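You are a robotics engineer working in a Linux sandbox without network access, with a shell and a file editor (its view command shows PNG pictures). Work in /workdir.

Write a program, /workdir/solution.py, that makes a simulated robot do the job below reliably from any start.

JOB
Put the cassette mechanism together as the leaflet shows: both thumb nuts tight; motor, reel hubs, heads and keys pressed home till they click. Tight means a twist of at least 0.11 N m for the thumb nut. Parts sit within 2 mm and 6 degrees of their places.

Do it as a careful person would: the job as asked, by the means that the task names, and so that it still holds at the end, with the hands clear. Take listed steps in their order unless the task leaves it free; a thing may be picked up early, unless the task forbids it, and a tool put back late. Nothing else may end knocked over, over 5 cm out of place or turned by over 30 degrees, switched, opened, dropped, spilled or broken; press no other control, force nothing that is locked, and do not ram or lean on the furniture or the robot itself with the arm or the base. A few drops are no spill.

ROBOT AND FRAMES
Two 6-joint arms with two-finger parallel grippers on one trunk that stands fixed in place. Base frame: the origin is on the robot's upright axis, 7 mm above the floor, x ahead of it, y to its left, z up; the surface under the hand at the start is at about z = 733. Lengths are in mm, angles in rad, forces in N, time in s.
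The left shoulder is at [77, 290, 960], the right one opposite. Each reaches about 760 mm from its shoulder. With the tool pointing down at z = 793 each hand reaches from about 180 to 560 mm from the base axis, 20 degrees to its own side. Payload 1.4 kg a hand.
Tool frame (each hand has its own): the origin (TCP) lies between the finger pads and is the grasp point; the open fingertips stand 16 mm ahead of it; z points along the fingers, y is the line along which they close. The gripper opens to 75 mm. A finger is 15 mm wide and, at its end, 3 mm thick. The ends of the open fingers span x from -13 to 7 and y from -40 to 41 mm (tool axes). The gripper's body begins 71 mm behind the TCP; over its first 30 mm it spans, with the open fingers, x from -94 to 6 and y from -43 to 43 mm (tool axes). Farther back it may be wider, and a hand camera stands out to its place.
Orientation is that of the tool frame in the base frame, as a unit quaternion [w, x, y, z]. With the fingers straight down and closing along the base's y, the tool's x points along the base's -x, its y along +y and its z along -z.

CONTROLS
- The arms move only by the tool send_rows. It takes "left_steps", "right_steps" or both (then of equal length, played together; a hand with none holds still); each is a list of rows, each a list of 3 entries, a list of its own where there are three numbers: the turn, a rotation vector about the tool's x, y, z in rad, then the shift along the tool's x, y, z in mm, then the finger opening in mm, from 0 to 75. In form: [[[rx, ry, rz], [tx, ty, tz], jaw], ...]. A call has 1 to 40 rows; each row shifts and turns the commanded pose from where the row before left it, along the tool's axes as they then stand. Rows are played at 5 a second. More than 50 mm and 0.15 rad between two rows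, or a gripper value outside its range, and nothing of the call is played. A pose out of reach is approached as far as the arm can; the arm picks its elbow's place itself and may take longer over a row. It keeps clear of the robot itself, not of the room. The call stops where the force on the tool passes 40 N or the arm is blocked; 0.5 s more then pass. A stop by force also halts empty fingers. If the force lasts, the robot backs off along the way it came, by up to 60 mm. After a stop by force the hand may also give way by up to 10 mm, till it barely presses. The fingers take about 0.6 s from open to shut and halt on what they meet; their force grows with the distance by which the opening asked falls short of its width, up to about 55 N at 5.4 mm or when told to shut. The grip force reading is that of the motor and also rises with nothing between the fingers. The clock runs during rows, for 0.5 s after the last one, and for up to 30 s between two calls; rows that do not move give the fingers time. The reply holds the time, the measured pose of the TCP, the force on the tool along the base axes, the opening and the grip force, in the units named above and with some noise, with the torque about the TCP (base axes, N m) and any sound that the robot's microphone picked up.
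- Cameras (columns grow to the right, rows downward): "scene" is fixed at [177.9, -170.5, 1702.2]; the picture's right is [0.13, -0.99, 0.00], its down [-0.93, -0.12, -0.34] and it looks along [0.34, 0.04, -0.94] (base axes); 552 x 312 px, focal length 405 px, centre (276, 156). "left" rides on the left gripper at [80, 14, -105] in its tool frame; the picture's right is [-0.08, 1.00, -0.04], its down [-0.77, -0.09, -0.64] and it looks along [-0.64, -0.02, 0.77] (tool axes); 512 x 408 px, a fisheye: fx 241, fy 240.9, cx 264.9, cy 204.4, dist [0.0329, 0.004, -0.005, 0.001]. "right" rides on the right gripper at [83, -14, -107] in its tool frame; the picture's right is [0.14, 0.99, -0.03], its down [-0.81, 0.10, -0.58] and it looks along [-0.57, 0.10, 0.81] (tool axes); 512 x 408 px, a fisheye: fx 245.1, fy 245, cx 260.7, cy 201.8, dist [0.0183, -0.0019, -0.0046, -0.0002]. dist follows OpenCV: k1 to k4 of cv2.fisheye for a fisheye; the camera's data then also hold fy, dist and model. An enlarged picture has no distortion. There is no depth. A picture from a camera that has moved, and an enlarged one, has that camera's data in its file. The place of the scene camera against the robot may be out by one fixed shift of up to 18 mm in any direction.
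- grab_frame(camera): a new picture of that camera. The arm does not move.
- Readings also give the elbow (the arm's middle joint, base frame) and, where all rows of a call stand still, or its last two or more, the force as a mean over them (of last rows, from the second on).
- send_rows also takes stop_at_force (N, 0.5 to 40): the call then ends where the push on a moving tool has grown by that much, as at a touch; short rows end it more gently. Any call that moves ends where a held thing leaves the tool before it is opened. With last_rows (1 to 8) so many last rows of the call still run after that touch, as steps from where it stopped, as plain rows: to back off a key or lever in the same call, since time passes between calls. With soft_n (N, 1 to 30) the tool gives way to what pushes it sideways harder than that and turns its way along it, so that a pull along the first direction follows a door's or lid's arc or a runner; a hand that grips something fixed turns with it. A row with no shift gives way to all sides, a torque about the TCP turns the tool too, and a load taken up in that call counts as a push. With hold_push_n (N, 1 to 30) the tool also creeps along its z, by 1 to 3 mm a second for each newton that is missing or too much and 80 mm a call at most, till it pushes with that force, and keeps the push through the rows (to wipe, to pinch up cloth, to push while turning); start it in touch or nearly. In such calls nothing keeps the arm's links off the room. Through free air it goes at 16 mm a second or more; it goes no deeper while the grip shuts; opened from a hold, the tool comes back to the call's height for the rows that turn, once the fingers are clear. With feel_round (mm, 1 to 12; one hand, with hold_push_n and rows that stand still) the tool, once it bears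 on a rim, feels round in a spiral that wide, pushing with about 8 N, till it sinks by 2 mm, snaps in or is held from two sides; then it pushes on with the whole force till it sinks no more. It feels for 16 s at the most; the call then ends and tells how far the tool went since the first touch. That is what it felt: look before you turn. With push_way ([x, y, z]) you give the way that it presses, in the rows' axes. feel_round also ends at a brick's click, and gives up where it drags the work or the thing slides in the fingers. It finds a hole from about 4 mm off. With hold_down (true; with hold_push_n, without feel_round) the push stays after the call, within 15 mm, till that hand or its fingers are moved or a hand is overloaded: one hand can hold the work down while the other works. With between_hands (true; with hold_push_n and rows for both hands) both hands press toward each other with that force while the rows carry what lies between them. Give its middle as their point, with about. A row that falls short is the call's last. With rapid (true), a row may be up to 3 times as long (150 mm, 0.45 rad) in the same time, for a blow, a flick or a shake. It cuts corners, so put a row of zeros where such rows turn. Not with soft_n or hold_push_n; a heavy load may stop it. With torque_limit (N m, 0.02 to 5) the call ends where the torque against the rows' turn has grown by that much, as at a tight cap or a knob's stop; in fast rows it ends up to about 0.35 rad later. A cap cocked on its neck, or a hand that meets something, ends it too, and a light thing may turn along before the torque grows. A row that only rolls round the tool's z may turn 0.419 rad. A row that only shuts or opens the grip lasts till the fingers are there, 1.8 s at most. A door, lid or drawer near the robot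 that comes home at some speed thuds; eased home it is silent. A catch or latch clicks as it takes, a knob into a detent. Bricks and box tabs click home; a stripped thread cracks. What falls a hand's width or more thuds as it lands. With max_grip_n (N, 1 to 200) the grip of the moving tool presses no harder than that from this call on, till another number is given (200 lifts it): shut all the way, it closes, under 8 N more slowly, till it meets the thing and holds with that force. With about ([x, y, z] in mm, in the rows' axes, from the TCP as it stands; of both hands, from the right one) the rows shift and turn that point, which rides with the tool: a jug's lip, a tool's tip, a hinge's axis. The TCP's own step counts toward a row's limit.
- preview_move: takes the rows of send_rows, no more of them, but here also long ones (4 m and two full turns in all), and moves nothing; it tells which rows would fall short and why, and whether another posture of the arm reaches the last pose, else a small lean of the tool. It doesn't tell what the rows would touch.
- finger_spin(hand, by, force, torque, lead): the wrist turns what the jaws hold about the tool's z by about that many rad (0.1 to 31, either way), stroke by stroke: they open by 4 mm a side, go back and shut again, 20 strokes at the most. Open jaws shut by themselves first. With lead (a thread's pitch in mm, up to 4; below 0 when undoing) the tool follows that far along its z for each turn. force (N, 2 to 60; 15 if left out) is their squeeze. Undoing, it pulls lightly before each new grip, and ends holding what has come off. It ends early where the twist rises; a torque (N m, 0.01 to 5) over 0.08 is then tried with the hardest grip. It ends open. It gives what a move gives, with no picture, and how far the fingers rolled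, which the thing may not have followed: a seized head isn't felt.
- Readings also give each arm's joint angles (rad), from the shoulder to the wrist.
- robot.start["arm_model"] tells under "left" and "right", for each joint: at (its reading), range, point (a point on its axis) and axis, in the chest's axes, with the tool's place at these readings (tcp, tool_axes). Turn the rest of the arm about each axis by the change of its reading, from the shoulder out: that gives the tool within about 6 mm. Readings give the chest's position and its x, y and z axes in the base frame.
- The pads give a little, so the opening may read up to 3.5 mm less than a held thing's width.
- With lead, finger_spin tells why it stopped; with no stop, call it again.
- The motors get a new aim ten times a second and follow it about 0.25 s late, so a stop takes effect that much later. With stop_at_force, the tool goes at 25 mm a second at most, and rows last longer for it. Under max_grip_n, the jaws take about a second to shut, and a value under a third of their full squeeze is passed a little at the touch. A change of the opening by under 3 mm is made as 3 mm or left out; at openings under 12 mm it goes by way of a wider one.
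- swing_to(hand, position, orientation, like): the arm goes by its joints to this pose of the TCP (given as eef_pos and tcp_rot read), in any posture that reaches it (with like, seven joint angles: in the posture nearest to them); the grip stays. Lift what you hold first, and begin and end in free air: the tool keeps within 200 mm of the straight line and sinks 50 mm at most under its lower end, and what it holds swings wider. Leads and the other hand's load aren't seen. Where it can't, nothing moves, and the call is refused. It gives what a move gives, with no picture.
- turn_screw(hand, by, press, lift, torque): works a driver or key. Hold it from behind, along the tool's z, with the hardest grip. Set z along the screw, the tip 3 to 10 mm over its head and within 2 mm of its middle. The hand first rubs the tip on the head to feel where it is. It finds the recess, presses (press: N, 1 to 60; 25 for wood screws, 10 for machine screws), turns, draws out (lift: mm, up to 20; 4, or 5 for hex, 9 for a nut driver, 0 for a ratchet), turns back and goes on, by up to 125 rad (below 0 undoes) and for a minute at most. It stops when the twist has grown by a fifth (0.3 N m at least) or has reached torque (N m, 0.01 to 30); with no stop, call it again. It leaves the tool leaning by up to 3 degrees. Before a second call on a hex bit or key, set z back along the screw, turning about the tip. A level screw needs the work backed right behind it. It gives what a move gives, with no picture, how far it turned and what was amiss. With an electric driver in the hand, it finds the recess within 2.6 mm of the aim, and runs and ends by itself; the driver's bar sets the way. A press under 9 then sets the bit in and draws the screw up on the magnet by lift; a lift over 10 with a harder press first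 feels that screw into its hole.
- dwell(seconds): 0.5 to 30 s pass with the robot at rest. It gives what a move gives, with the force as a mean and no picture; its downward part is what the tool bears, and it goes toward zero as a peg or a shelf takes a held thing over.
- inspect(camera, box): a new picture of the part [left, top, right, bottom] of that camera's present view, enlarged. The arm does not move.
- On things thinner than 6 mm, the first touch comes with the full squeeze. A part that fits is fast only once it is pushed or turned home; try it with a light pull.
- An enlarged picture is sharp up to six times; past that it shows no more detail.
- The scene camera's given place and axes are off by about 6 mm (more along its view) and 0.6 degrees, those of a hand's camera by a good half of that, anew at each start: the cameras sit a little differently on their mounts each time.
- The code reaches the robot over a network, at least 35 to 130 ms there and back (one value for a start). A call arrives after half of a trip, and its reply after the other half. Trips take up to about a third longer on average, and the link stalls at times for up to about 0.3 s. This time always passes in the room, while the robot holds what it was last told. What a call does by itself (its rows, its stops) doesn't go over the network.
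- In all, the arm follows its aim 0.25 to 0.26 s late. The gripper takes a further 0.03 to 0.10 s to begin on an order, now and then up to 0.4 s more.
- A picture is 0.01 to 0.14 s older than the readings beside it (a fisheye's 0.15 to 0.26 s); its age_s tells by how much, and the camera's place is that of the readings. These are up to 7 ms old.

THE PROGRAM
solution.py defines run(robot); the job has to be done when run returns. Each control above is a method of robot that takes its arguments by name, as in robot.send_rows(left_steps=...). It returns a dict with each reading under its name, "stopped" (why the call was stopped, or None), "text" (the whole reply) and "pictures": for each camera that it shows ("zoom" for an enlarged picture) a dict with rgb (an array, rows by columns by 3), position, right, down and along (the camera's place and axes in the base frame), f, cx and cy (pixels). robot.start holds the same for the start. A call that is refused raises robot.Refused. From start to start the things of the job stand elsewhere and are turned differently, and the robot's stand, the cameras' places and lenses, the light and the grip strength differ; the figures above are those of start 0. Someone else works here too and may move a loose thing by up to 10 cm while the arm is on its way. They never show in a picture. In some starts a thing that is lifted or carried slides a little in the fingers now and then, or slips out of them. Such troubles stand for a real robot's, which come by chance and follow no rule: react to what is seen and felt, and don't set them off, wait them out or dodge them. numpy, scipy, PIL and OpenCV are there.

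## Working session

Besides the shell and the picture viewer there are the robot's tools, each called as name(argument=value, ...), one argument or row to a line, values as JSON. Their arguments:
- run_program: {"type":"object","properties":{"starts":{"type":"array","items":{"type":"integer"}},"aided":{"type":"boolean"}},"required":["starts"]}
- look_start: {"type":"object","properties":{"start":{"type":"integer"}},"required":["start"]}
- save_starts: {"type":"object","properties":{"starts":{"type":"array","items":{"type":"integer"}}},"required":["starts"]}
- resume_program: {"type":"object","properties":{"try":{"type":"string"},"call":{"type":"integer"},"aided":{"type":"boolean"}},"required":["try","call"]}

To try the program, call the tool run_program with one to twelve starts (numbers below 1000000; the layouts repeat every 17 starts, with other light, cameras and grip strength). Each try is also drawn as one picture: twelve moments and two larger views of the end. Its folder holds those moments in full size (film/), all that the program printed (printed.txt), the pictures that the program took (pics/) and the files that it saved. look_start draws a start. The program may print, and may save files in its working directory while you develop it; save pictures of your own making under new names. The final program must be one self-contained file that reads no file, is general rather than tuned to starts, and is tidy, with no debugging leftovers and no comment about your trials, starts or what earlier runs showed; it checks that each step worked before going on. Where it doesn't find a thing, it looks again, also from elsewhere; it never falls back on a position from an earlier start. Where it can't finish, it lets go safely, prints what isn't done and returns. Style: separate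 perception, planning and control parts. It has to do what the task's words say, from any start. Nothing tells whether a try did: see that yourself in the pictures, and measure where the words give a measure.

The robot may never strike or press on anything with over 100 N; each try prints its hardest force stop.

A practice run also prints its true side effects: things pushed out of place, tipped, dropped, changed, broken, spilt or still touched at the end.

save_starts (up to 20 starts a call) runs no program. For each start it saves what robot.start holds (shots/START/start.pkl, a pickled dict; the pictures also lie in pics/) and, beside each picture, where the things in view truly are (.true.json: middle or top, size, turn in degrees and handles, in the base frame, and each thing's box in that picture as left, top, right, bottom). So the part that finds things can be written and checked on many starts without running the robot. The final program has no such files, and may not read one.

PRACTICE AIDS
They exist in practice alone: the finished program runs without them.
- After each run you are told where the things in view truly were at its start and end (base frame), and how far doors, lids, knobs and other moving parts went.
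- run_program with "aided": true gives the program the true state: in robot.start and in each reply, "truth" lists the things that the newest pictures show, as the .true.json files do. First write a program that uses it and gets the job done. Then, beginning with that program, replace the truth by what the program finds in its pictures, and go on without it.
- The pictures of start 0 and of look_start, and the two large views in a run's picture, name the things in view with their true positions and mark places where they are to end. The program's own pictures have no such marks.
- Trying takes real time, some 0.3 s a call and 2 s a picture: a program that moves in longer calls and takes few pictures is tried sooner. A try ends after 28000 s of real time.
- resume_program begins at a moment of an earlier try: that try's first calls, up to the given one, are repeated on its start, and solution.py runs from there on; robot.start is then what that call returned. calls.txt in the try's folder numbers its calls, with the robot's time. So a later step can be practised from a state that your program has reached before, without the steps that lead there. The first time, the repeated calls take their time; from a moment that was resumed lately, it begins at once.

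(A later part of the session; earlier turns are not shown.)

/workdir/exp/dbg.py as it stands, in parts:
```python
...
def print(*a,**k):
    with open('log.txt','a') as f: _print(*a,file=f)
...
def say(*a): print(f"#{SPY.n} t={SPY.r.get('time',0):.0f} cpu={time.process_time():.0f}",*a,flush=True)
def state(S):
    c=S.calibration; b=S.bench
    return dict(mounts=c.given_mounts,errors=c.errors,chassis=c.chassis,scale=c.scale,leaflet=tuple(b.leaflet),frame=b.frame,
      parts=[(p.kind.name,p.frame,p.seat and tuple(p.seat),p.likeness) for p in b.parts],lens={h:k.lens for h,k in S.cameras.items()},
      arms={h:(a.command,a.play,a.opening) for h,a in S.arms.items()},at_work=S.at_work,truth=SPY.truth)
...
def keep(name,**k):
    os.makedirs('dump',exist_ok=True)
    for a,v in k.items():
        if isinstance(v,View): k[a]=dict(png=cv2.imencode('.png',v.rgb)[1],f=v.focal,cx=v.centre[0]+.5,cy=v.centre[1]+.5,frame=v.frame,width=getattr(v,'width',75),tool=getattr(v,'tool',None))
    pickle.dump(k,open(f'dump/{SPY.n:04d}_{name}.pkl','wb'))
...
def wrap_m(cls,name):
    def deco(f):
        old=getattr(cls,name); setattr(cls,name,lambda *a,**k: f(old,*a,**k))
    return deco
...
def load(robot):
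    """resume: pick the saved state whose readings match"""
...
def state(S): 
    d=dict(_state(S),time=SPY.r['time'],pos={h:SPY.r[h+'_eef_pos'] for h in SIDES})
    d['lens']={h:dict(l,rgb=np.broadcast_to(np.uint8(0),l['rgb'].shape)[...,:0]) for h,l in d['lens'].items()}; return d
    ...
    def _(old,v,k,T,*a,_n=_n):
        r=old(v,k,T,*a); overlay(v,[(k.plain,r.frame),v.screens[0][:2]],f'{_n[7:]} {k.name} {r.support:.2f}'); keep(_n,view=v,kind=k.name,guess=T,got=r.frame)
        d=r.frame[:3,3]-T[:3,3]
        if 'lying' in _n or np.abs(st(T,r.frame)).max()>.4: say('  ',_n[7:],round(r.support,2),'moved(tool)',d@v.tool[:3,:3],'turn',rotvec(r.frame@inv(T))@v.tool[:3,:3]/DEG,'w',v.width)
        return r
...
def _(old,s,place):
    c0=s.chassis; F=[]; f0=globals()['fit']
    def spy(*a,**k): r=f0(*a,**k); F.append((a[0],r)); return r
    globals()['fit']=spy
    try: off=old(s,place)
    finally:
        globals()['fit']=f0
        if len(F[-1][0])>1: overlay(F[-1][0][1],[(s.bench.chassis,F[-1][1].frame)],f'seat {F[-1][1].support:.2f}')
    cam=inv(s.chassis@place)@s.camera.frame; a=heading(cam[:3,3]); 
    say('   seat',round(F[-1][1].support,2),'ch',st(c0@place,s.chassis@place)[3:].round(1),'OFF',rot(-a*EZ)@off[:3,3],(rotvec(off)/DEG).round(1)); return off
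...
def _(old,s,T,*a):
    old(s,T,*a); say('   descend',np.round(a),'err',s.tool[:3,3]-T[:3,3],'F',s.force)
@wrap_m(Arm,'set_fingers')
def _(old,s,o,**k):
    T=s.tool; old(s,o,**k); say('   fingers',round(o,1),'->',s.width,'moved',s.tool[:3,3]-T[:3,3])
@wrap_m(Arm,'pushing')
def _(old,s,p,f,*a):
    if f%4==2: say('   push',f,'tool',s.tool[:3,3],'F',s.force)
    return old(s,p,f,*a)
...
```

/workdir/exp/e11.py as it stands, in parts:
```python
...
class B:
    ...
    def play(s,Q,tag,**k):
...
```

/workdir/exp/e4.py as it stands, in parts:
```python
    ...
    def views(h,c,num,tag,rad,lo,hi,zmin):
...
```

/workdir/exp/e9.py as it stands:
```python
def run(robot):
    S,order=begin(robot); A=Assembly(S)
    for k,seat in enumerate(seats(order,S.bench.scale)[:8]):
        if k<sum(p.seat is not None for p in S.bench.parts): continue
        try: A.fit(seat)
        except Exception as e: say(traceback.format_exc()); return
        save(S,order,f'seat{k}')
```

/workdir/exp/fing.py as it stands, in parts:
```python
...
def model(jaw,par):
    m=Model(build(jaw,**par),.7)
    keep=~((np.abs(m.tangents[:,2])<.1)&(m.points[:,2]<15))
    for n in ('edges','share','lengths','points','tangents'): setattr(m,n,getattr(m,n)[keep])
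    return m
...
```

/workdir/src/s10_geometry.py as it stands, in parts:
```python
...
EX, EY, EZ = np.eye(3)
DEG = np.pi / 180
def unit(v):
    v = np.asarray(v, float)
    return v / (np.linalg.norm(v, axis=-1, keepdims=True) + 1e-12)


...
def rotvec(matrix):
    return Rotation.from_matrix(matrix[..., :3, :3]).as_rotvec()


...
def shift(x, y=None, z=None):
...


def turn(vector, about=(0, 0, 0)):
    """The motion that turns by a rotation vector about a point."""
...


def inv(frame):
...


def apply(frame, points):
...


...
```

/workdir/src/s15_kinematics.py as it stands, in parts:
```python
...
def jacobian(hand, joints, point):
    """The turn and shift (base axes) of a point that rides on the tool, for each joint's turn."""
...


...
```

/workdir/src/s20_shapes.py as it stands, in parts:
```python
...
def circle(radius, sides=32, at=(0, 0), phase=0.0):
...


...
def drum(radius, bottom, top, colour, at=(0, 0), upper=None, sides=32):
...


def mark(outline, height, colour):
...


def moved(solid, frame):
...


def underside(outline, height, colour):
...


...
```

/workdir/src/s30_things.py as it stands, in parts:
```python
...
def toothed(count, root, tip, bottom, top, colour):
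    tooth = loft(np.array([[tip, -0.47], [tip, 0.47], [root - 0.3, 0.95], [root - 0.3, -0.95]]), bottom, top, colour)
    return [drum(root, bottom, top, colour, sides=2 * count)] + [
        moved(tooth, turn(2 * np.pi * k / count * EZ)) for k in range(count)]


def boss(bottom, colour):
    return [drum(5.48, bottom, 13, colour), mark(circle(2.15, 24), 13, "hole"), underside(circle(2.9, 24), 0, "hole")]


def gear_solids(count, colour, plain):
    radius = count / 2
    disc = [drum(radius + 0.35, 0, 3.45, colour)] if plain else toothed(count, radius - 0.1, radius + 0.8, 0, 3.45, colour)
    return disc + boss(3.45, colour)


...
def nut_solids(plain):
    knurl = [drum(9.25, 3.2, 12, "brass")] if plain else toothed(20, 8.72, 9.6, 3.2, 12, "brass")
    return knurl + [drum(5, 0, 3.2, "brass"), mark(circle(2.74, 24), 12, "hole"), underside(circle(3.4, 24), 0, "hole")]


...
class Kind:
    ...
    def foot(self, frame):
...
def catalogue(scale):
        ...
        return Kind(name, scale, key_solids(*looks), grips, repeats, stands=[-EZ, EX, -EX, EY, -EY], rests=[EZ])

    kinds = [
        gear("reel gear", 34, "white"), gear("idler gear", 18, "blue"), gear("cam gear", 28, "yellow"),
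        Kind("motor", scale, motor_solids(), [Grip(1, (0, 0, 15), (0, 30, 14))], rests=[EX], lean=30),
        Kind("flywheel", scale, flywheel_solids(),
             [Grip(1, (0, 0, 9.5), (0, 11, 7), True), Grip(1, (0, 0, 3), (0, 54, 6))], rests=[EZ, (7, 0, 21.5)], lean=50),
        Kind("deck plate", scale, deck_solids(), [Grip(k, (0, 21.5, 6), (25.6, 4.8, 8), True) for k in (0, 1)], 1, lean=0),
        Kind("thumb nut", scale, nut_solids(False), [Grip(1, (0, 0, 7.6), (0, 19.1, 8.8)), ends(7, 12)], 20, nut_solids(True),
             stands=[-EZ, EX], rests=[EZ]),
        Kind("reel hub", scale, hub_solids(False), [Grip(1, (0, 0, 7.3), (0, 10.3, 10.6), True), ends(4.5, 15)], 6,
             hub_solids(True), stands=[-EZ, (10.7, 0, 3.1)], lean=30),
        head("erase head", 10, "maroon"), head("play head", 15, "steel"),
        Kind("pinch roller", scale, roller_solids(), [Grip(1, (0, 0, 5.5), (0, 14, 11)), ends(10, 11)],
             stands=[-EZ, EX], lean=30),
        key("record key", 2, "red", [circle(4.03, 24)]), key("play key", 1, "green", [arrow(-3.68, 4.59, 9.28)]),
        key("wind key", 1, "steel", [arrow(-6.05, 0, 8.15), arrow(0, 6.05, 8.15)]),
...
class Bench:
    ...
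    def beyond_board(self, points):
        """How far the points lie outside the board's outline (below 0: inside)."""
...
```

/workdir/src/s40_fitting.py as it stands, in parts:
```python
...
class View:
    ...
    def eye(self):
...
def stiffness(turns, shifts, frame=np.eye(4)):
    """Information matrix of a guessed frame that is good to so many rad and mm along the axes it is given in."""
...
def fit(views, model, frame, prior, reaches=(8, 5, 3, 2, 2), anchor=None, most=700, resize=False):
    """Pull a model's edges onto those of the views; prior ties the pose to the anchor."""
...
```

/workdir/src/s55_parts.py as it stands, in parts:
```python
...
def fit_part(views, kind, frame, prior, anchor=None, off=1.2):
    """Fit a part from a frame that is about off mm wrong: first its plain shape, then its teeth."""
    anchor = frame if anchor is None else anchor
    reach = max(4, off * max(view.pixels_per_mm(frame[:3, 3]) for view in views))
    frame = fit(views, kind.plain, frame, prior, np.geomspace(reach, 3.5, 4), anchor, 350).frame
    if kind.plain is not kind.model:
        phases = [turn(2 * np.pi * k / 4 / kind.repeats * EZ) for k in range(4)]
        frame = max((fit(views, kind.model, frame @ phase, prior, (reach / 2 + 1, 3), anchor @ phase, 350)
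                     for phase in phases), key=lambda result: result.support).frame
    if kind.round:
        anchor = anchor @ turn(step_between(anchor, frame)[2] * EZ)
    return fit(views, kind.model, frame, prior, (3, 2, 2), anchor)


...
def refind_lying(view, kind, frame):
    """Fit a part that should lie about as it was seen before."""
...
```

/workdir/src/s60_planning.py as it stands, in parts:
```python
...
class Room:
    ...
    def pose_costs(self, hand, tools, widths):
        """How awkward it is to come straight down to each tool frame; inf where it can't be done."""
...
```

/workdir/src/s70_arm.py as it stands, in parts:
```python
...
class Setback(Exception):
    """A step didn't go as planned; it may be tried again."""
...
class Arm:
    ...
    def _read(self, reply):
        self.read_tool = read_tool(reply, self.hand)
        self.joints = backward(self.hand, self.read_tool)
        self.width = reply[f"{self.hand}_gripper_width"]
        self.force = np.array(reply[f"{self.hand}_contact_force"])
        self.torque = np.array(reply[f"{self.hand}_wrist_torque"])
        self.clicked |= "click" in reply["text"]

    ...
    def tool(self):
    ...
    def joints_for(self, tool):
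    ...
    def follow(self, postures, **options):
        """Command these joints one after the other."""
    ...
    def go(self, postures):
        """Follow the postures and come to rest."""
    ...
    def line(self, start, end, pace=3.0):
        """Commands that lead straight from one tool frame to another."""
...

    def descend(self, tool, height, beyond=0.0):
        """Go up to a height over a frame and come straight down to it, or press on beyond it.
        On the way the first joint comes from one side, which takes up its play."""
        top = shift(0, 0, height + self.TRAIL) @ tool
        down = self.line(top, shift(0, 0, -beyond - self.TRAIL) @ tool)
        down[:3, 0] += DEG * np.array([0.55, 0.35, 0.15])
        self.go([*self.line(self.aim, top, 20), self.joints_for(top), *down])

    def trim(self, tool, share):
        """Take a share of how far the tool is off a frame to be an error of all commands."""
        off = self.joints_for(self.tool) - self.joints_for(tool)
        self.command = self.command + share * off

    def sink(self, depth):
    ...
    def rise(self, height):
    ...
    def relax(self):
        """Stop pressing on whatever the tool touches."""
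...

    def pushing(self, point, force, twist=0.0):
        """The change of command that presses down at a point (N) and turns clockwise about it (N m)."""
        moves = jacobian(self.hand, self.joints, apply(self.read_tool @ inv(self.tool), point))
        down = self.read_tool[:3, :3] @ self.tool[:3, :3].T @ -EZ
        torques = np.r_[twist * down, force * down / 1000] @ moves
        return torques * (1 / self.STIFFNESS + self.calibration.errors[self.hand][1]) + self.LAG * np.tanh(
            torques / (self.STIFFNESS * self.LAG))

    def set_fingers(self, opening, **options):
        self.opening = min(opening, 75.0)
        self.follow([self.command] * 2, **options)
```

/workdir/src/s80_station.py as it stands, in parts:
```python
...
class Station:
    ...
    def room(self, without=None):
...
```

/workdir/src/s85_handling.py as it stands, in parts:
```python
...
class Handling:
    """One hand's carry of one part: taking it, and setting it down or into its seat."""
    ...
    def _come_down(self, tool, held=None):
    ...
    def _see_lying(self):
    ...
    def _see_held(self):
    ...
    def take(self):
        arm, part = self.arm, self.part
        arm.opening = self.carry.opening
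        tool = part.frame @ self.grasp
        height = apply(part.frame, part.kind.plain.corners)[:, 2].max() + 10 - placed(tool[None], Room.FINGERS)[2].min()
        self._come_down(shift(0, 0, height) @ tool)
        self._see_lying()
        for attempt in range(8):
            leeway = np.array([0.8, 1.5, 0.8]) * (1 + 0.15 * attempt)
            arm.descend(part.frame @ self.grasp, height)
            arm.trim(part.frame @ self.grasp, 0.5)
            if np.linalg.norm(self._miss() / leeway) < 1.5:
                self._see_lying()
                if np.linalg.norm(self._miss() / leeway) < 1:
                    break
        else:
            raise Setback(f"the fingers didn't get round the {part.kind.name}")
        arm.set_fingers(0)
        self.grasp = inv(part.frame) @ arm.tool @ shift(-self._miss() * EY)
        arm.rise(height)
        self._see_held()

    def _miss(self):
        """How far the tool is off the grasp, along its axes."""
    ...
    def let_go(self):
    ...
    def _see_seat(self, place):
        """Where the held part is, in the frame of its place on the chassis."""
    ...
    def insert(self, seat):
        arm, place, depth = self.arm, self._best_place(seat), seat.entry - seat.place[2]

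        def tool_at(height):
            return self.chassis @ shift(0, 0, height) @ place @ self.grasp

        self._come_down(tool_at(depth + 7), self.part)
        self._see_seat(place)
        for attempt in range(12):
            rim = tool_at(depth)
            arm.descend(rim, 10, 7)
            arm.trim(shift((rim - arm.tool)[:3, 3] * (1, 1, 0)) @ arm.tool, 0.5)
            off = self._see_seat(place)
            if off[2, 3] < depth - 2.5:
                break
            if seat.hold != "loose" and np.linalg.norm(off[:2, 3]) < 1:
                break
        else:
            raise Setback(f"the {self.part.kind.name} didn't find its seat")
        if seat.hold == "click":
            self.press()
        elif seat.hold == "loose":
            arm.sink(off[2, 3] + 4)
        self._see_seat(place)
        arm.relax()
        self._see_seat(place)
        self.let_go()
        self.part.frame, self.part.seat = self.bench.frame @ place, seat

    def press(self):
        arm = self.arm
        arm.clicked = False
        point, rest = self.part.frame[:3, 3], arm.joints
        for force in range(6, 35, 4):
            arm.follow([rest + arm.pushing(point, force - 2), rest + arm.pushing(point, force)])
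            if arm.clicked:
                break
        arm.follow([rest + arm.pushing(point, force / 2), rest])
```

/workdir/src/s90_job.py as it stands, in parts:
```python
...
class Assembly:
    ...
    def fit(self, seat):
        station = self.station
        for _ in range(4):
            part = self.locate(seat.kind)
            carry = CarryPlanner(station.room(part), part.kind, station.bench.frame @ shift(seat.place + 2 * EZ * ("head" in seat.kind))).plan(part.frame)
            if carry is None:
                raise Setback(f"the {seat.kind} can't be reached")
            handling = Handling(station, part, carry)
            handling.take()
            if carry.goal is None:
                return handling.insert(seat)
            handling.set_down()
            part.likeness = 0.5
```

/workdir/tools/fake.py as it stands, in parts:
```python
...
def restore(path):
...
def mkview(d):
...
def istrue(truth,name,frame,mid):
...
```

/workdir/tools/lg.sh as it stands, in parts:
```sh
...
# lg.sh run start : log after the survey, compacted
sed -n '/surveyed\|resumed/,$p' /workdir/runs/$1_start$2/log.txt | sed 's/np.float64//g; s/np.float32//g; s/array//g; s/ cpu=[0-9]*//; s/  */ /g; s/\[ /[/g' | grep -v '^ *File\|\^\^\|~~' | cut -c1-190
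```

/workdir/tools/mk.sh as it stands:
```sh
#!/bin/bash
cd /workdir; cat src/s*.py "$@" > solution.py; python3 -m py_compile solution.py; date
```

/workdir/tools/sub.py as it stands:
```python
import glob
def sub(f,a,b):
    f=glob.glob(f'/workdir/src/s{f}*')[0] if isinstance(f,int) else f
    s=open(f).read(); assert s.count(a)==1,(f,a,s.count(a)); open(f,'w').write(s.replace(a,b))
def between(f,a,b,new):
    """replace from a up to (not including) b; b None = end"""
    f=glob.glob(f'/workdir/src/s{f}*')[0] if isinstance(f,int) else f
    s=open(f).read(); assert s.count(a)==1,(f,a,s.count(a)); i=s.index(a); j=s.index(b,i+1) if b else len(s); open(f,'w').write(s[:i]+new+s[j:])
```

View /tmp/m.png

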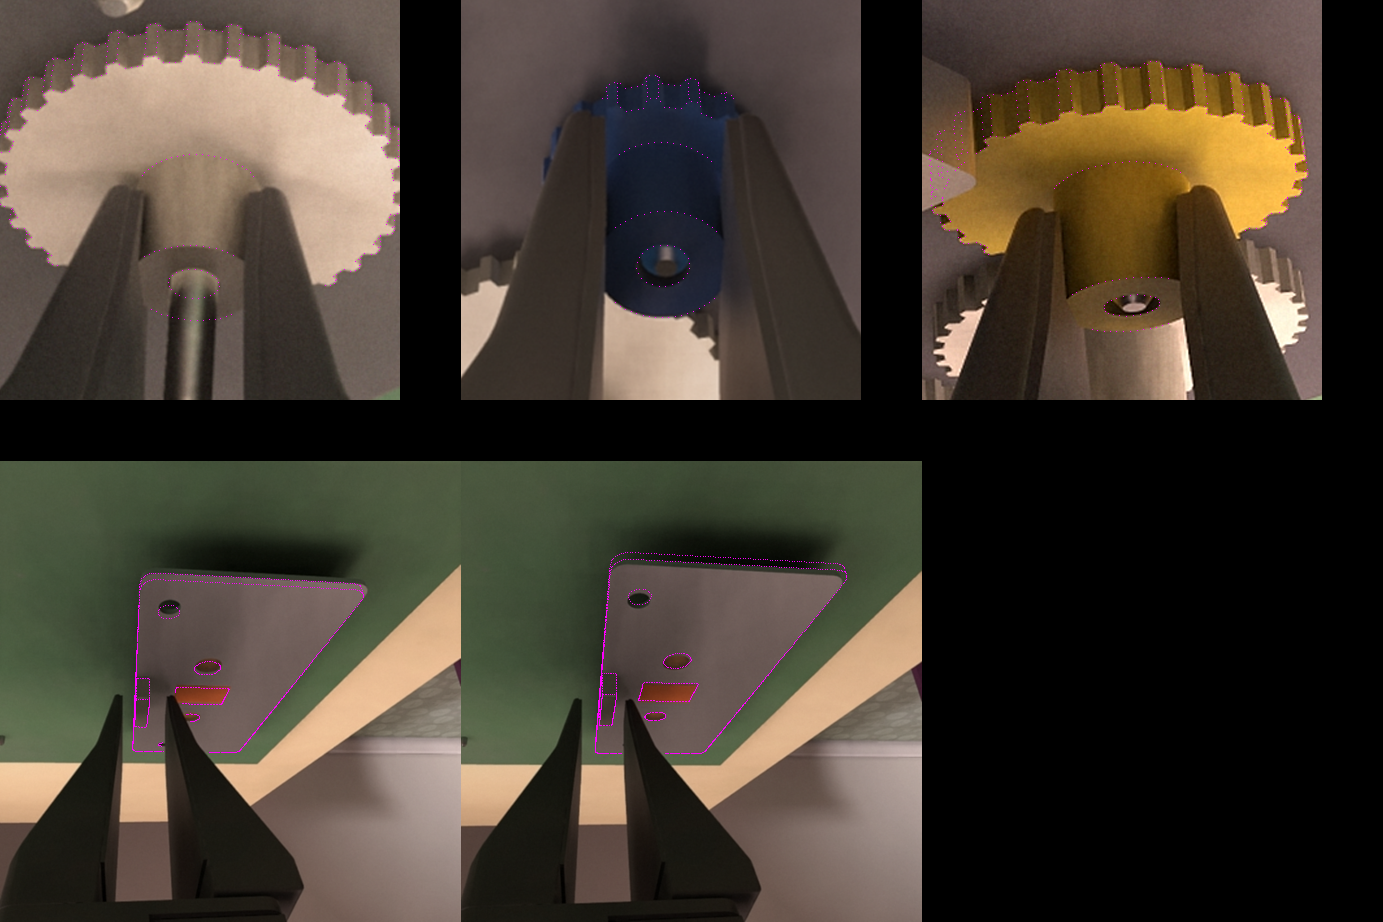

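```bash
cd /workdir && python3 - <<'EOF'
exec(open('tools/sub.py').read())
sub(30,"[[tip, -0.47], [tip, 0.47], [root - 0.3, 0.95], [root - 0.3, -0.95]]","[[tip, -0.5], [tip, 0.5], [root - 0.3, 1], [root - 0.3, -1]]")
sub(30,"[drum(5.48, bottom, 13, colour), mark(circle(2.15, 24), 13, \"hole\"), underside(circle(2.9, 24), 0, \"hole\")]","[drum(5.5, bottom, 13.1, colour), mark(circle(2.2, 24), 13.1, \"hole\"), underside(circle(3.1, 24), 0, \"hole\")]")
sub(30,"""[drum(radius + 0.35, 0, 3.45, colour)] if plain else toothed(count, radius - 0.1, radius + 0.8, 0, 3.45, colour)
    return disc + boss(3.45, colour)""","""[drum(radius + 0.55, 0, 3.5, colour)] if plain else toothed(count, radius + 0.1, radius + 1, 0, 3.5, colour)
    return disc + boss(3.5, colour)""")
sub(55,"""    if kind.round:
        anchor = anchor @""","""    if kind.large:  # the plate's upper and lower edges are easily mistaken for each other
        sight = unit(frame[:3, 3] - views[0].eye)
        frame = max((fit(views, kind.model, shift(depth * sight) @ frame, prior, (4, 3, 2), anchor, 350)
                     for depth in (-3, -1.5, 0, 1.5, 3)), key=lambda result: result.support).frame
    if kind.round:
        anchor = anchor @""")
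sub(70,'''"click" in reply["text"]''','''any(sound in reply["text"] for sound in ("snap", "click"))''')
between(70,'    def descend','    def trim','''    def descend(self, tool, height):
        """Go up to a height over a frame and come straight down to it.
        On the way the first joint comes from one side, which takes up its play."""
        top = shift(0, 0, height + self.TRAIL) @ tool
        down = self.line(top, shift(0, 0, -self.TRAIL) @ tool)
        down[:3, 0] += DEG * np.array([0.55, 0.35, 0.15])
        self.go([*self.line(self.aim, top, 20), self.joints_for(top), *down])

''')
between(70,'    def pushing','    def set_fingers','''    def pushing(self, point, force):
        """The change of command that presses on a point with a force (N)."""
        to_read = self.read_tool @ inv(self.tool)
        torques = to_read[:3, :3] @ force / 1000 @ jacobian(self.hand, self.joints, apply(to_read, point))[3:]
        return torques * (1 / self.STIFFNESS + self.calibration.errors[self.hand][1]) + self.LAG * np.tanh(
            torques / (self.STIFFNESS * self.LAG))

''')
sub(85,"np.array([0.8, 1.5, 0.8])","np.array([1, 1.8, 1])")
between(85,'        for attempt in range(12):',None,'''        for attempt in range(16):
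            arm.descend(tool_at(depth), 10)
            arm.trim(tool_at(depth), 0.5)
            if self._aside(self._reckon(place)) > seat.slack * (0.55 + 0.03 * attempt):
                continue
            arm.sink(6)
            if self._reckon(place)[2, 3] > depth - 4:
                self._wiggle(2 if self.part.kind.large else 5)
            off = self._see_seat(place)
            if off[2, 3] < depth - 3.5:
                break
            if seat.hold != "loose" and off[2, 3] < depth - 1:
                break
        else:
            raise Setback(f"the {self.part.kind.name} didn't find its seat")
        if seat.hold == "click":
            self._press()
        elif seat.hold == "thread":
            self._screw(place)
        else:
            arm.rise(-2 * arm.TRAIL - off[2, 3] - 2)
        arm.relax()
        self._see_seat(place)
        self.let_go()
        self.part.frame, self.part.seat = self.bench.frame @ place, seat

    def _reckon(self, place):
        """Where the held part is, in the frame of its place, going by the arm's readings."""
        return inv(self.chassis @ place) @ self.arm.tool @ inv(self.grasp)

    def _aside(self, off):
        """How far the part's holes or pegs are beside what they go with."""
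        span = 55 if self.part.kind.large else 0 if self.part.kind.round else 4
        ends = np.array([span * EX, -span * EX])
        return np.linalg.norm((apply(off, ends) - ends)[:, :2], axis=1).max()

    def _wiggle(self, force):
        """Press down and to all sides in turn, so that the part slides down its lead-in."""
        arm = self.arm
        point, rest = (arm.tool @ inv(self.grasp))[:3, 3], arm.joints
        round_about = [(0.5 * np.cos(angle), 0.5 * np.sin(angle), -1) for angle in np.arange(9) * np.pi / 3]
        arm.go([rest + arm.pushing(point, force * np.array(way)) for way in [-0.7 * EZ, -EZ, *round_about, -EZ, -0.4 * EZ]])

    def _press(self):
        arm = self.arm
        point, rest = self.part.frame[:3, 3], arm.joints
        for force in range(6, 35, 4):
            arm.follow([rest + arm.pushing(point, share * force * -EZ) for share in (0.9, 1)])
            if arm.clicked:
                break
        arm.follow([rest + arm.pushing(point, force / 2 * -EZ), rest])

    def _screw(self, place):
        pass


''')
sub(85,"        self._come_down(tool_at(depth + 7), self.part)\n","        arm.clicked = False\n        self._come_down(tool_at(depth + 7), self.part)\n")
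sub(85,'''        self._come_down(shift(0, 0, height) @ tool)
        self._see_lying()
''','''        self._come_down(shift(0, 0, height) @ tool)
        self._see_lying()
        if np.linalg.norm((part.frame @ self.grasp - tool)[:3, 3]) > 5:
            return False
''')
sub(85,'''        arm.rise(height)
        self._see_held()
''','''        arm.rise(height)
        self._see_held()
        return True
''')
sub(90,'''            handling.take()
''','''            try:
                if not handling.take():
                    continue
            except Setback as setback:
                print(setback)
                handling.arm.set_fingers(carry.opening)
                handling.arm.rise(30)
                part.likeness = 0.5
                continue
''')
sub(90,"for _ in range(4):","for _ in range(7):")
D='exp/dbg.py'
sub(D,"if f%4==2: say('   push',f,","if -f[2]%4==2 and -f[2]>6: say('   push',-f[2],")
sub(D,"    cam=inv(s.chassis@place)","    keep('seat',view=F[-1][0][0],kind=s.part.kind.name,seat=s.chassis@place,got=s.part.frame,chassis=s.chassis,wide=F[-1][0][1]); cam=inv(s.chassis@place)")
sub(D,"say('   descend',np.round(a),'err',s.tool[:3,3]-T[:3,3],'F',s.force)","a[0]==15 or say('   desc',(s.tool[:3,3]-T[:3,3]).round(1),'Fz',s.force[2])")
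sub(D,"@wrap_m(Arm,'set_fingers')","""@wrap_m(Arm,'sink')
def _(old,s,*a):
    T=s.tool; old(s,*a); say('   sink',(s.tool[:3,3]-T[:3,3]).round(1),'F',s.force)
@wrap_m(Handling,'_wiggle')
def _(old,s,*a):
    T=s.arm.tool; old(s,*a); say('   wiggle',(s.arm.tool[:3,3]-T[:3,3]).round(1),'F',s.arm.force)
@wrap_m(Arm,'set_fingers')""")
sub(D,"'moved(tool)',d@v.tool[:3,:3],'turn',rotvec(r.frame@inv(T))@v.tool[:3,:3]/DEG,'w',v.width)","(d@v.tool[:3,:3]).round(1),(rotvec(r.frame@inv(T))@v.tool[:3,:3]/DEG).round())")
sub(D,"'moved',s.tool[:3,3]-T[:3,3])","(s.tool[:3,3]-T[:3,3]).round(1))")
EOF
cat > /tmp/g2.py <<'EOF'
exec(open('/workdir/tools/fake.py').read())
c,b,d=restore(f'runs/019_start8/state.pkl')
for n in (337,339,341,343,345):
    D=pickle.load(open(f'runs/019_start8/dump/{n:04d}_refind_lying.pkl','rb')); v=mkview(D['view']); t=time.time(); r=refind_lying(v,b.kinds['deck plate'],D['guess']); print(r.frame[:3,3],r.frame[2,:3],r.support,time.time()-t)
EOF
python3 /tmp/g2.py; sed -i 's/ s\/ cpu=\[0-9\]\*\/\/;/ s\/ t=[0-9]* cpu=[0-9]*\/\/;/' tools/lg.sh; cat tools/lg.sh
```

```text
[427.09 133.7  756.24] [ 0.01 -0.    1.  ] 0.8825153730400997 0.11235833168029785
[428.29 133.17 756.35] [0.01 0.   1.  ] 0.8595503113337715 0.11152338981628418
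[427.51 133.56 755.95] [0.01 0.   1.  ] 0.8677392619545412 0.11234545707702637
[427.82 133.54 756.  ] [0.01 0.   1.  ] 0.8666580759426545 0.11411547660827637
[427.69 133.64 755.94] [0.01 0.   1.  ] 0.8685020474925351 0.11536502838134766
#!/bin/bash
# lg.sh run start : log after the survey, compacted
sed -n '/surveyed\|resumed/,$p' /workdir/runs/$1_start$2/log.txt | sed 's/np.float64//g; s/np.float32//g; s/array//g; s/ t=[0-9]* cpu=[0-9]*//; s/  */ /g; s/\[ /[/g' | grep -v '^ *File\|\^\^\|~~' | cut -c1-190
```

```bash
cd /workdir && cat > exp/e12.py <<'EOF'
def _screw(self,place):
    arm=self.arm; room=self.station.room(self.part); total=0; tight=0
    angles=np.arange(-18,19)*10
    for stroke in range(14):
        arm.relax(); self._see_seat(place); nut=arm.tool@inv(self.grasp); t0=arm.tool
        at=lambda a: turn(a*DEG*EZ,nut[:3,3])@t0
        ok=np.isfinite(room.pose_costs(arm.hand,np.array([shift(0,0,1)@at(a) for a in angles]),self.carry.width+4))
        lo=hi=18
        while lo>0 and ok[lo-1]: lo-=1
        while hi<36 and ok[hi+1]: hi+=1
        lo,hi=angles[lo]+10,angles[hi]-10; hi=min(hi,lo+180); say('stroke',stroke,lo,hi,'total',total); a=0; out=[]
        while a>lo:
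            d=3 if tight else 15; a-=d; total+=d
            arm.go([arm.joints_for(at(a))+arm.pushing(nut[:3,3],-2*EZ)])
            M=arm.torque+np.cross((arm.tool[:3,3]-nut[:3,3])/1000,arm.force)
            lag=rotvec(arm.tool@inv(arm.aim))[2]/DEG
            out.append(f'{M[2]:.2f}/{lag:.1f}')
            if abs(M[2])>.25 or tight: tight+=1
            if tight>25: break
        print(' '.join(out))
        if tight>25: return
        arm.relax(); t0=arm.tool; nut=t0@inv(self.grasp); arm.set_fingers(self.carry.width+10)
        arm.go([arm.joints_for(shift(0,0,4)@at(b)) for b in np.linspace(0,hi-a,20)]); T=at(hi-a)
        for k in range(4):
            arm.descend(T,8); arm.trim(T,.5)
            if np.linalg.norm(arm.tool[:3,3]-T[:3,3])<1.5: break
        arm.set_fingers(0)
Handling._screw=_screw
EOF
tools/mk.sh exp/dbg.py exp/e12.py exp/e9.py; ls runs/019_start8/st
```

```text
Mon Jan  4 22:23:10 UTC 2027
0095_survey.pkl
0124_seat0.pkl
0149_seat1.pkl
0176_seat2.pkl
0240_seat3.pkl
0275_seat4.pkl
0334_seat5.pkl
```

resume_program(
  try="019_start8",
  call=334,
  aided=true,
)

```text
start 8: the program ran to its end; ended at 628 s after 60 calls; force stops 0; side effects: cd plate is still touched; picture: runs/020_start8/film.png
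truly, at the start (base frame, mm): flywheel middle [611.0, -2.0, 755.0], turned -129.0 degrees; idler gear middle [416.0, -450.0, 755.0], turned 130.0 degrees; cam gear middle [600.0, 210.0, 755.0], turned -63.0 degrees; reel gear middle [477.0, 38.0, 755.0], turned -78.0 degrees; reel gear middle [607.0, 139.0, 755.0], turned 150.0 degrees; deck plate middle [424.0, 136.0, 763.0], turned -101.0 degrees; pinch roller middle [338.0, -154.0, 754.0], turned -111.0 degrees; drive motor middle [358.0, 189.0, 758.0], turned 48.0 degrees; thumb nut middle [523.0, 57.0, 754.0], turned 96.0 degrees; reel hub middle [393.0, -105.0, 756.0], turned -71.0 degrees; thumb nut middle [418.0, 12.0, 754.0], turned 107.0 degrees; reel hub middle [480.0, -486.0, 747.0], turned 101.0 degrees; play head middle [563.0, -316.0, 754.0], turned 157.0 degrees; erase head middle [401.0, -273.0, 753.0], turned -160.0 degrees; record key cap middle [502.0, -390.0, 755.0], turned -177.0 degrees; wind key cap middle [494.0, -324.0, 755.0], turned -88.0 degrees
truly, at the end (base frame, mm): flywheel middle [477.0, -173.0, 763.0], turned -66.0 degrees; idler gear middle [503.0, -146.0, 763.0], turned -56.0 degrees; cam gear middle [504.0, -55.0, 763.0], turned -73.0 degrees; reel gear middle [518.0, -122.0, 763.0], turned -115.0 degrees; reel gear middle [526.0, -80.0, 763.0], turned 121.0 degrees; deck plate middle [517.0, -96.0, 781.0], turned -102.0 degrees; pinch roller middle [338.0, -154.0, 754.0], turned -111.0 degrees; drive motor middle [524.0, -195.0, 771.0], turned -40.0 degrees; thumb nut middle [523.0, 57.0, 754.0], turned 96.0 degrees; reel hub middle [393.0, -104.0, 756.0], turned -71.0 degrees; thumb nut middle [602.0, -16.0, 754.0], turned 70.0 degrees; reel hub middle [480.0, -486.0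, 747.0], turned 101.0 degrees; play head middle [563.0, -316.0, 754.0], turned 157.0 degrees; erase head middle [401.0, -273.0, 753.0], turned -159.0 degrees; record key cap middle [502.0, -390.0, 755.0], turned -177.0 degrees; wind key cap middle [494.0, -324.0, 755.0], turned -88.0 degrees
```

```bash
cd /workdir; ls runs | tail -2; tools/lg.sh 020 '8*'
```

```text
019_start8
020_start8
resumed /workdir/runs/019_start8/st/0334_seat5.pkl
#334 PLAN deck plate [428.45 130.84 758.06] ('right', (4.8), (14.8), 'cost', (3.1), 'tilt', 29, None)
#337 lying 0.88 [-1.5 2.4 2.8] [-1. -0. -0.]
#338 desc [0.1 0.1 -0.5] Fz 0.3
#339 lying 0.86 [0.6 -1.2 0.2] [0. 0. 0.]
#340 fingers 0 -> 3.8 [0.9 0.3 -0.6]
#346 seat 0.73 ch [-0.6 0.8 -0.6] OFF [1.61 -1.63 18.02] [0.3 -0.1 0.1]
#347 desc [-0.2 -0.5 -1.3] Fz 1.3
#348 sink [-0. 0.2 -5.2] F [0.1 1.3 0.9]
#350 seat 0.74 ch [-0.7 -0.1 0.7] OFF [0.98 -0.07 3.79] [0.1 0.1 0.1]
#354 seat 0.71 ch [0. -0. 0.3] OFF [1.29 1.13 0.81] [-0.3 -0.1 -0.1]
#356 fingers 9.3 -> 9.5 [-0.2 0.2 -0. ]
#357 PLAN thumb nut [418.76 7.79 755.34] ('right', (19.0), (29.0), 'cost', (2.1), 'tilt', 20, None)
#360 lying 0.85 [4.9 4.7 2.7] [1. 0. -0.]
#360 PLAN thumb nut [413.83 11.3 751.2 ] ('right', (19.0), (29.0), 'cost', (2.1), 'tilt', 20, None)
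#363 lying 0.83 [-0.1 -1.6 0.8] [-0. 0. 0.]
#364 desc [0. 0.1 -1.2] Fz 1.5
#365 lying 0.81 [0. 0.1 0.4] [0. -0. -0.]
#366 fingers 0 -> 16.7 [-0.1 0.1 -0.5]
#368 held 0.78 [-1. -0.3 0.5] [0. -0. -0.]
#372 seat 0.85 ch [0.8 0.4 -0. ] OFF [1.35 0.51 16.53] [-0.1 -0. 0.3]
#373 desc [0.3 1.6 2.2] Fz 2.8
#374 desc [-0.3 0.6 1.6] Fz 2.5
#375 sink [0. 0.1 -0.4] F [0.5 -0.5 4.2]
#376 wiggle [1.3 6.2 -9.9] F [-0.3 2.1 1.5]
#377 held 0.74 [0.5 -0.1 -0.6] [0. 1. -0.]
#378 seat 0.87 ch [-1.4 -0.7 -0.5] OFF [-5.8 -5.72 1.22] [1.2 1.1 0.3]
#381 seat 0.88 ch [0. 0.4 0.3] OFF [-6.56 -5.2 1.46] [1.3 1. 0.4]
#381 stroke 0 -60 40 total 0
0.03/0.1 0.02/0.0 0.03/-0.1 0.05/-0.0
#387 fingers 29.0 -> 28.6 [1.6 2.7 0.6]
#389 desc [-0.7 0.1 1.8] Fz 4.4
#390 desc [-1.7 1.2 1.5] Fz 4.2
#391 desc [-0. 0.8 1.7] Fz 3.5
#392 desc [0.3 0.3 1.8] Fz 2.6
#393 fingers 0 -> 0.0 [0.8 -0.3 0.3]
#394 Traceback (most recent call last):
 try: off=old(s,place)
 close, part = self._see_held(), self.part
 raise Setback(f"the {part.kind.name} isn't in the fingers as it should be")
<run_path>.Setback: the thumb nut isn't in the fingers as it should be

During handling of the above exception, another exception occurred:

Traceback (most recent call last):
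IndexError: list index out of range
```

```bash
cd /workdir && cat > /tmp/g3.py <<'EOF'
import json,glob,numpy as np
np.set_printoptions(precision=2,suppress=True)
R={}
for s in range(37):
    T={}
    for f in glob.glob(f'shots/{s}/pics/*.true.json'):
        d=json.load(open(f)); d=d if isinstance(d,list) else d.get('things',d)
        for t in d: T[t['name']]=t
    if 'deck plate' not in T: continue
    sc=max(T['deck plate']['size'])/130
    for n,t in T.items(): R.setdefault(n,[]).append(np.array(t['size'])/sc)
for n,v in R.items(): print(n,len(v),np.mean(v,0),np.std(v,0))
print(t)
EOF
python3 /tmp/g3.py; cat > /tmp/g4.py <<'EOF'
exec(open('/workdir/tools/fake.py').read())
R={}
for run in sorted(glob.glob('runs/01[569]_*')):
    c,b,d=restore(run+'/state.pkl')
    for f in glob.glob(run+'/dump/*spot.pkl'):
        D=pickle.load(open(f,'rb'))
        if not D.get('got'): continue
        n,T=D['got']; k=b.kinds[n]; v=mkview(D['view'])
        if istrue(d['truth'],n,T,apply(T,k.model.middle)) is None or b.beyond_board(T[:3,3])>-15 or k.large: continue
        r=fit_part([v],k,T,stiffness((.03,.03,.2),(60,60,60),T))
        if r.support>.6: R.setdefault(n,[]).append(100*((v.eye[2]-b.board_top)/(v.eye[2]-k.foot(r.frame))-1))
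for n,v in R.items(): print(n,len(v),np.median(v).round(1),np.std(v).round(1))
EOF
python3 /tmp/g4.py
```

```text
flywheel 37 [54.02 54.02 13.05] [0.32 0.32 0.27]
idler gear 37 [19.36 19.36 13.05] [0.22 0.22 0.27]
cam gear 37 [29.35 29.35 13.05] [0.33 0.33 0.27]
reel gear 37 [35.39 35.39 13.05] [0.25 0.25 0.27]
deck plate 37 [130.   58.1   9.9] [0.   0.36 0.32]
pinch roller 34 [14.03 13.26 10.94] [0.24 0.37 0.31]
drive motor 37 [30.03 30.03 28.98] [0.24 0.24 0.25]
thumb nut 37 [19.3  19.3  11.95] [0.2  0.2  0.27]
reel hub 37 [17.09 17.09 15.04] [0.23 0.23 0.22]
play head 37 [15.04 11.95 18.14] [0.22 0.27 0.24]
erase head 33 [ 9.85 11.92 18.15] [0.3  0.25 0.22]
record key cap 37 [22.23 20.18 14.05] [0.34 0.29 0.24]
wind key cap 30 [22.2  20.18 14.1 ] [0.37 0.32 0.23]
play key cap 20 [22.2  20.19 13.99] [0.36 0.29 0.22]
stop key cap 2 [22.27 20.2  13.98] [0.25 0.28 0.35]
cassette parts board 1 [722.68 300.94  19.45] [0. 0. 0.]
{'name': 'play key cap', 'centre': [298.0, 151.0, 753.0], 'size': [21.0, 19.0, 13.0], 'yaw': -35.0, 'tilt': 0, 'foot_top_z': [747.0, 760.0], 'box': [284, 67, 308, 88]}
idler gear 7 1.2 0.4
stop key 2 0.9 0.1
thumb nut 27 3.4 0.3
cam gear 13 0.7 0.3
erase head 10 0.9 0.7
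record key 10 0.8 0.6
wind key 9 1.0 0.4
reel gear 13 0.7 0.4
reel hub 14 0.9 0.5
motor 4 0.2 0.1
play key 5 0.3 0.2
play head 2 0.9 0.4
flywheel 4 0.4 0.7
pinch roller 5 0.8 0.3
```

```bash
cd /workdir && python3 - <<'EOF'
exec(open('tools/sub.py').read())
sub(30,'[drum(9.25, 3.2, 12, "brass")] if plain else toothed(20, 8.72, 9.6,','[drum(9.5, 3.2, 12, "brass")] if plain else toothed(20, 9.0, 9.9,')
sub(30,"(0, 19.1, 8.8)","(0, 19.3, 8.8)")
sub(85,"(0.5 * np.cos(angle), 0.5 * np.sin(angle), -1) for angle in np.arange(9)","(0.2 * np.cos(angle), 0.2 * np.sin(angle), -1) for angle in np.arange(6)")
sub(85,'''            if off[2, 3] < depth - 3.5:
''','''            if self._aside(off) > 2.5:
                continue
            if off[2, 3] < depth - 3.5:
''')
sub('exp/dbg.py',"if len(F[-1][0])>1:","if F and len(F[-1][0])>1:")
EOF
tools/mk.sh exp/dbg.py exp/e12.py exp/e9.py
```

```text
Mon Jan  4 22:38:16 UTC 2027
```

resume_program(
  try="019_start8",
  call=334,
  aided=true,
)

```text
start 8: the program ran to its end; ended at 890 s after 239 calls; force stops 0; side effects: the hand isn't clear of cd nut1; picture: runs/021_start8/film.png
truly, at the start (base frame, mm): flywheel middle [611.0, -2.0, 755.0], turned -129.0 degrees; idler gear middle [416.0, -450.0, 755.0], turned 130.0 degrees; cam gear middle [600.0, 210.0, 755.0], turned -63.0 degrees; reel gear middle [477.0, 38.0, 755.0], turned -78.0 degrees; reel gear middle [607.0, 139.0, 755.0], turned 150.0 degrees; deck plate middle [424.0, 136.0, 763.0], turned -101.0 degrees; pinch roller middle [338.0, -154.0, 754.0], turned -111.0 degrees; drive motor middle [358.0, 189.0, 758.0], turned 48.0 degrees; thumb nut middle [523.0, 57.0, 754.0], turned 96.0 degrees; reel hub middle [393.0, -105.0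, 756.0], turned -71.0 degrees; thumb nut middle [418.0, 12.0, 754.0], turned 107.0 degrees; reel hub middle [480.0, -486.0, 747.0], turned 101.0 degrees; play head middle [563.0, -316.0, 754.0], turned 157.0 degrees; erase head middle [401.0, -273.0, 753.0], turned -160.0 degrees; record key cap middle [502.0, -390.0, 755.0], turned -177.0 degrees; wind key cap middle [494.0, -324.0, 755.0], turned -88.0 degrees
truly, at the end (base frame, mm): flywheel middle [478.0, -173.0, 763.0], turned -66.0 degrees; idler gear middle [504.0, -146.0, 763.0], turned -57.0 degrees; cam gear middle [506.0, -55.0, 763.0], turned -72.0 degrees; reel gear middle [519.0, -122.0, 763.0], turned -115.0 degrees; reel gear middle [527.0, -81.0, 763.0], turned 120.0 degrees; deck plate middle [519.0, -97.0, 775.0], turned -101.0 degrees; drive motor middle [524.0, -195.0, 771.0], turned -41.0 degrees; thumb nut middle [523.0, 57.0, 754.0], turned 96.0 degrees; thumb nut middle [542.0, -49.0, 780.0], turned -47.0 degrees; reel hub middle [480.0, -486.0, 747.0], turned 101.0 degrees; play head middle [563.0, -316.0, 754.0], turned 157.0 degrees; erase head middle [401.0, -273.0, 753.0], turned -160.0 degrees; record key cap middle [502.0, -390.0, 755.0], turned -177.0 degrees; wind key cap middle [494.0, -325.0, 755.0], turned -88.0 degrees; play key cap middle [595.0, -215.0, 755.0], turned -91.0 degrees; cassette chassis middle [491.0, -115.0, 765.0], turned -102.0 degrees
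```

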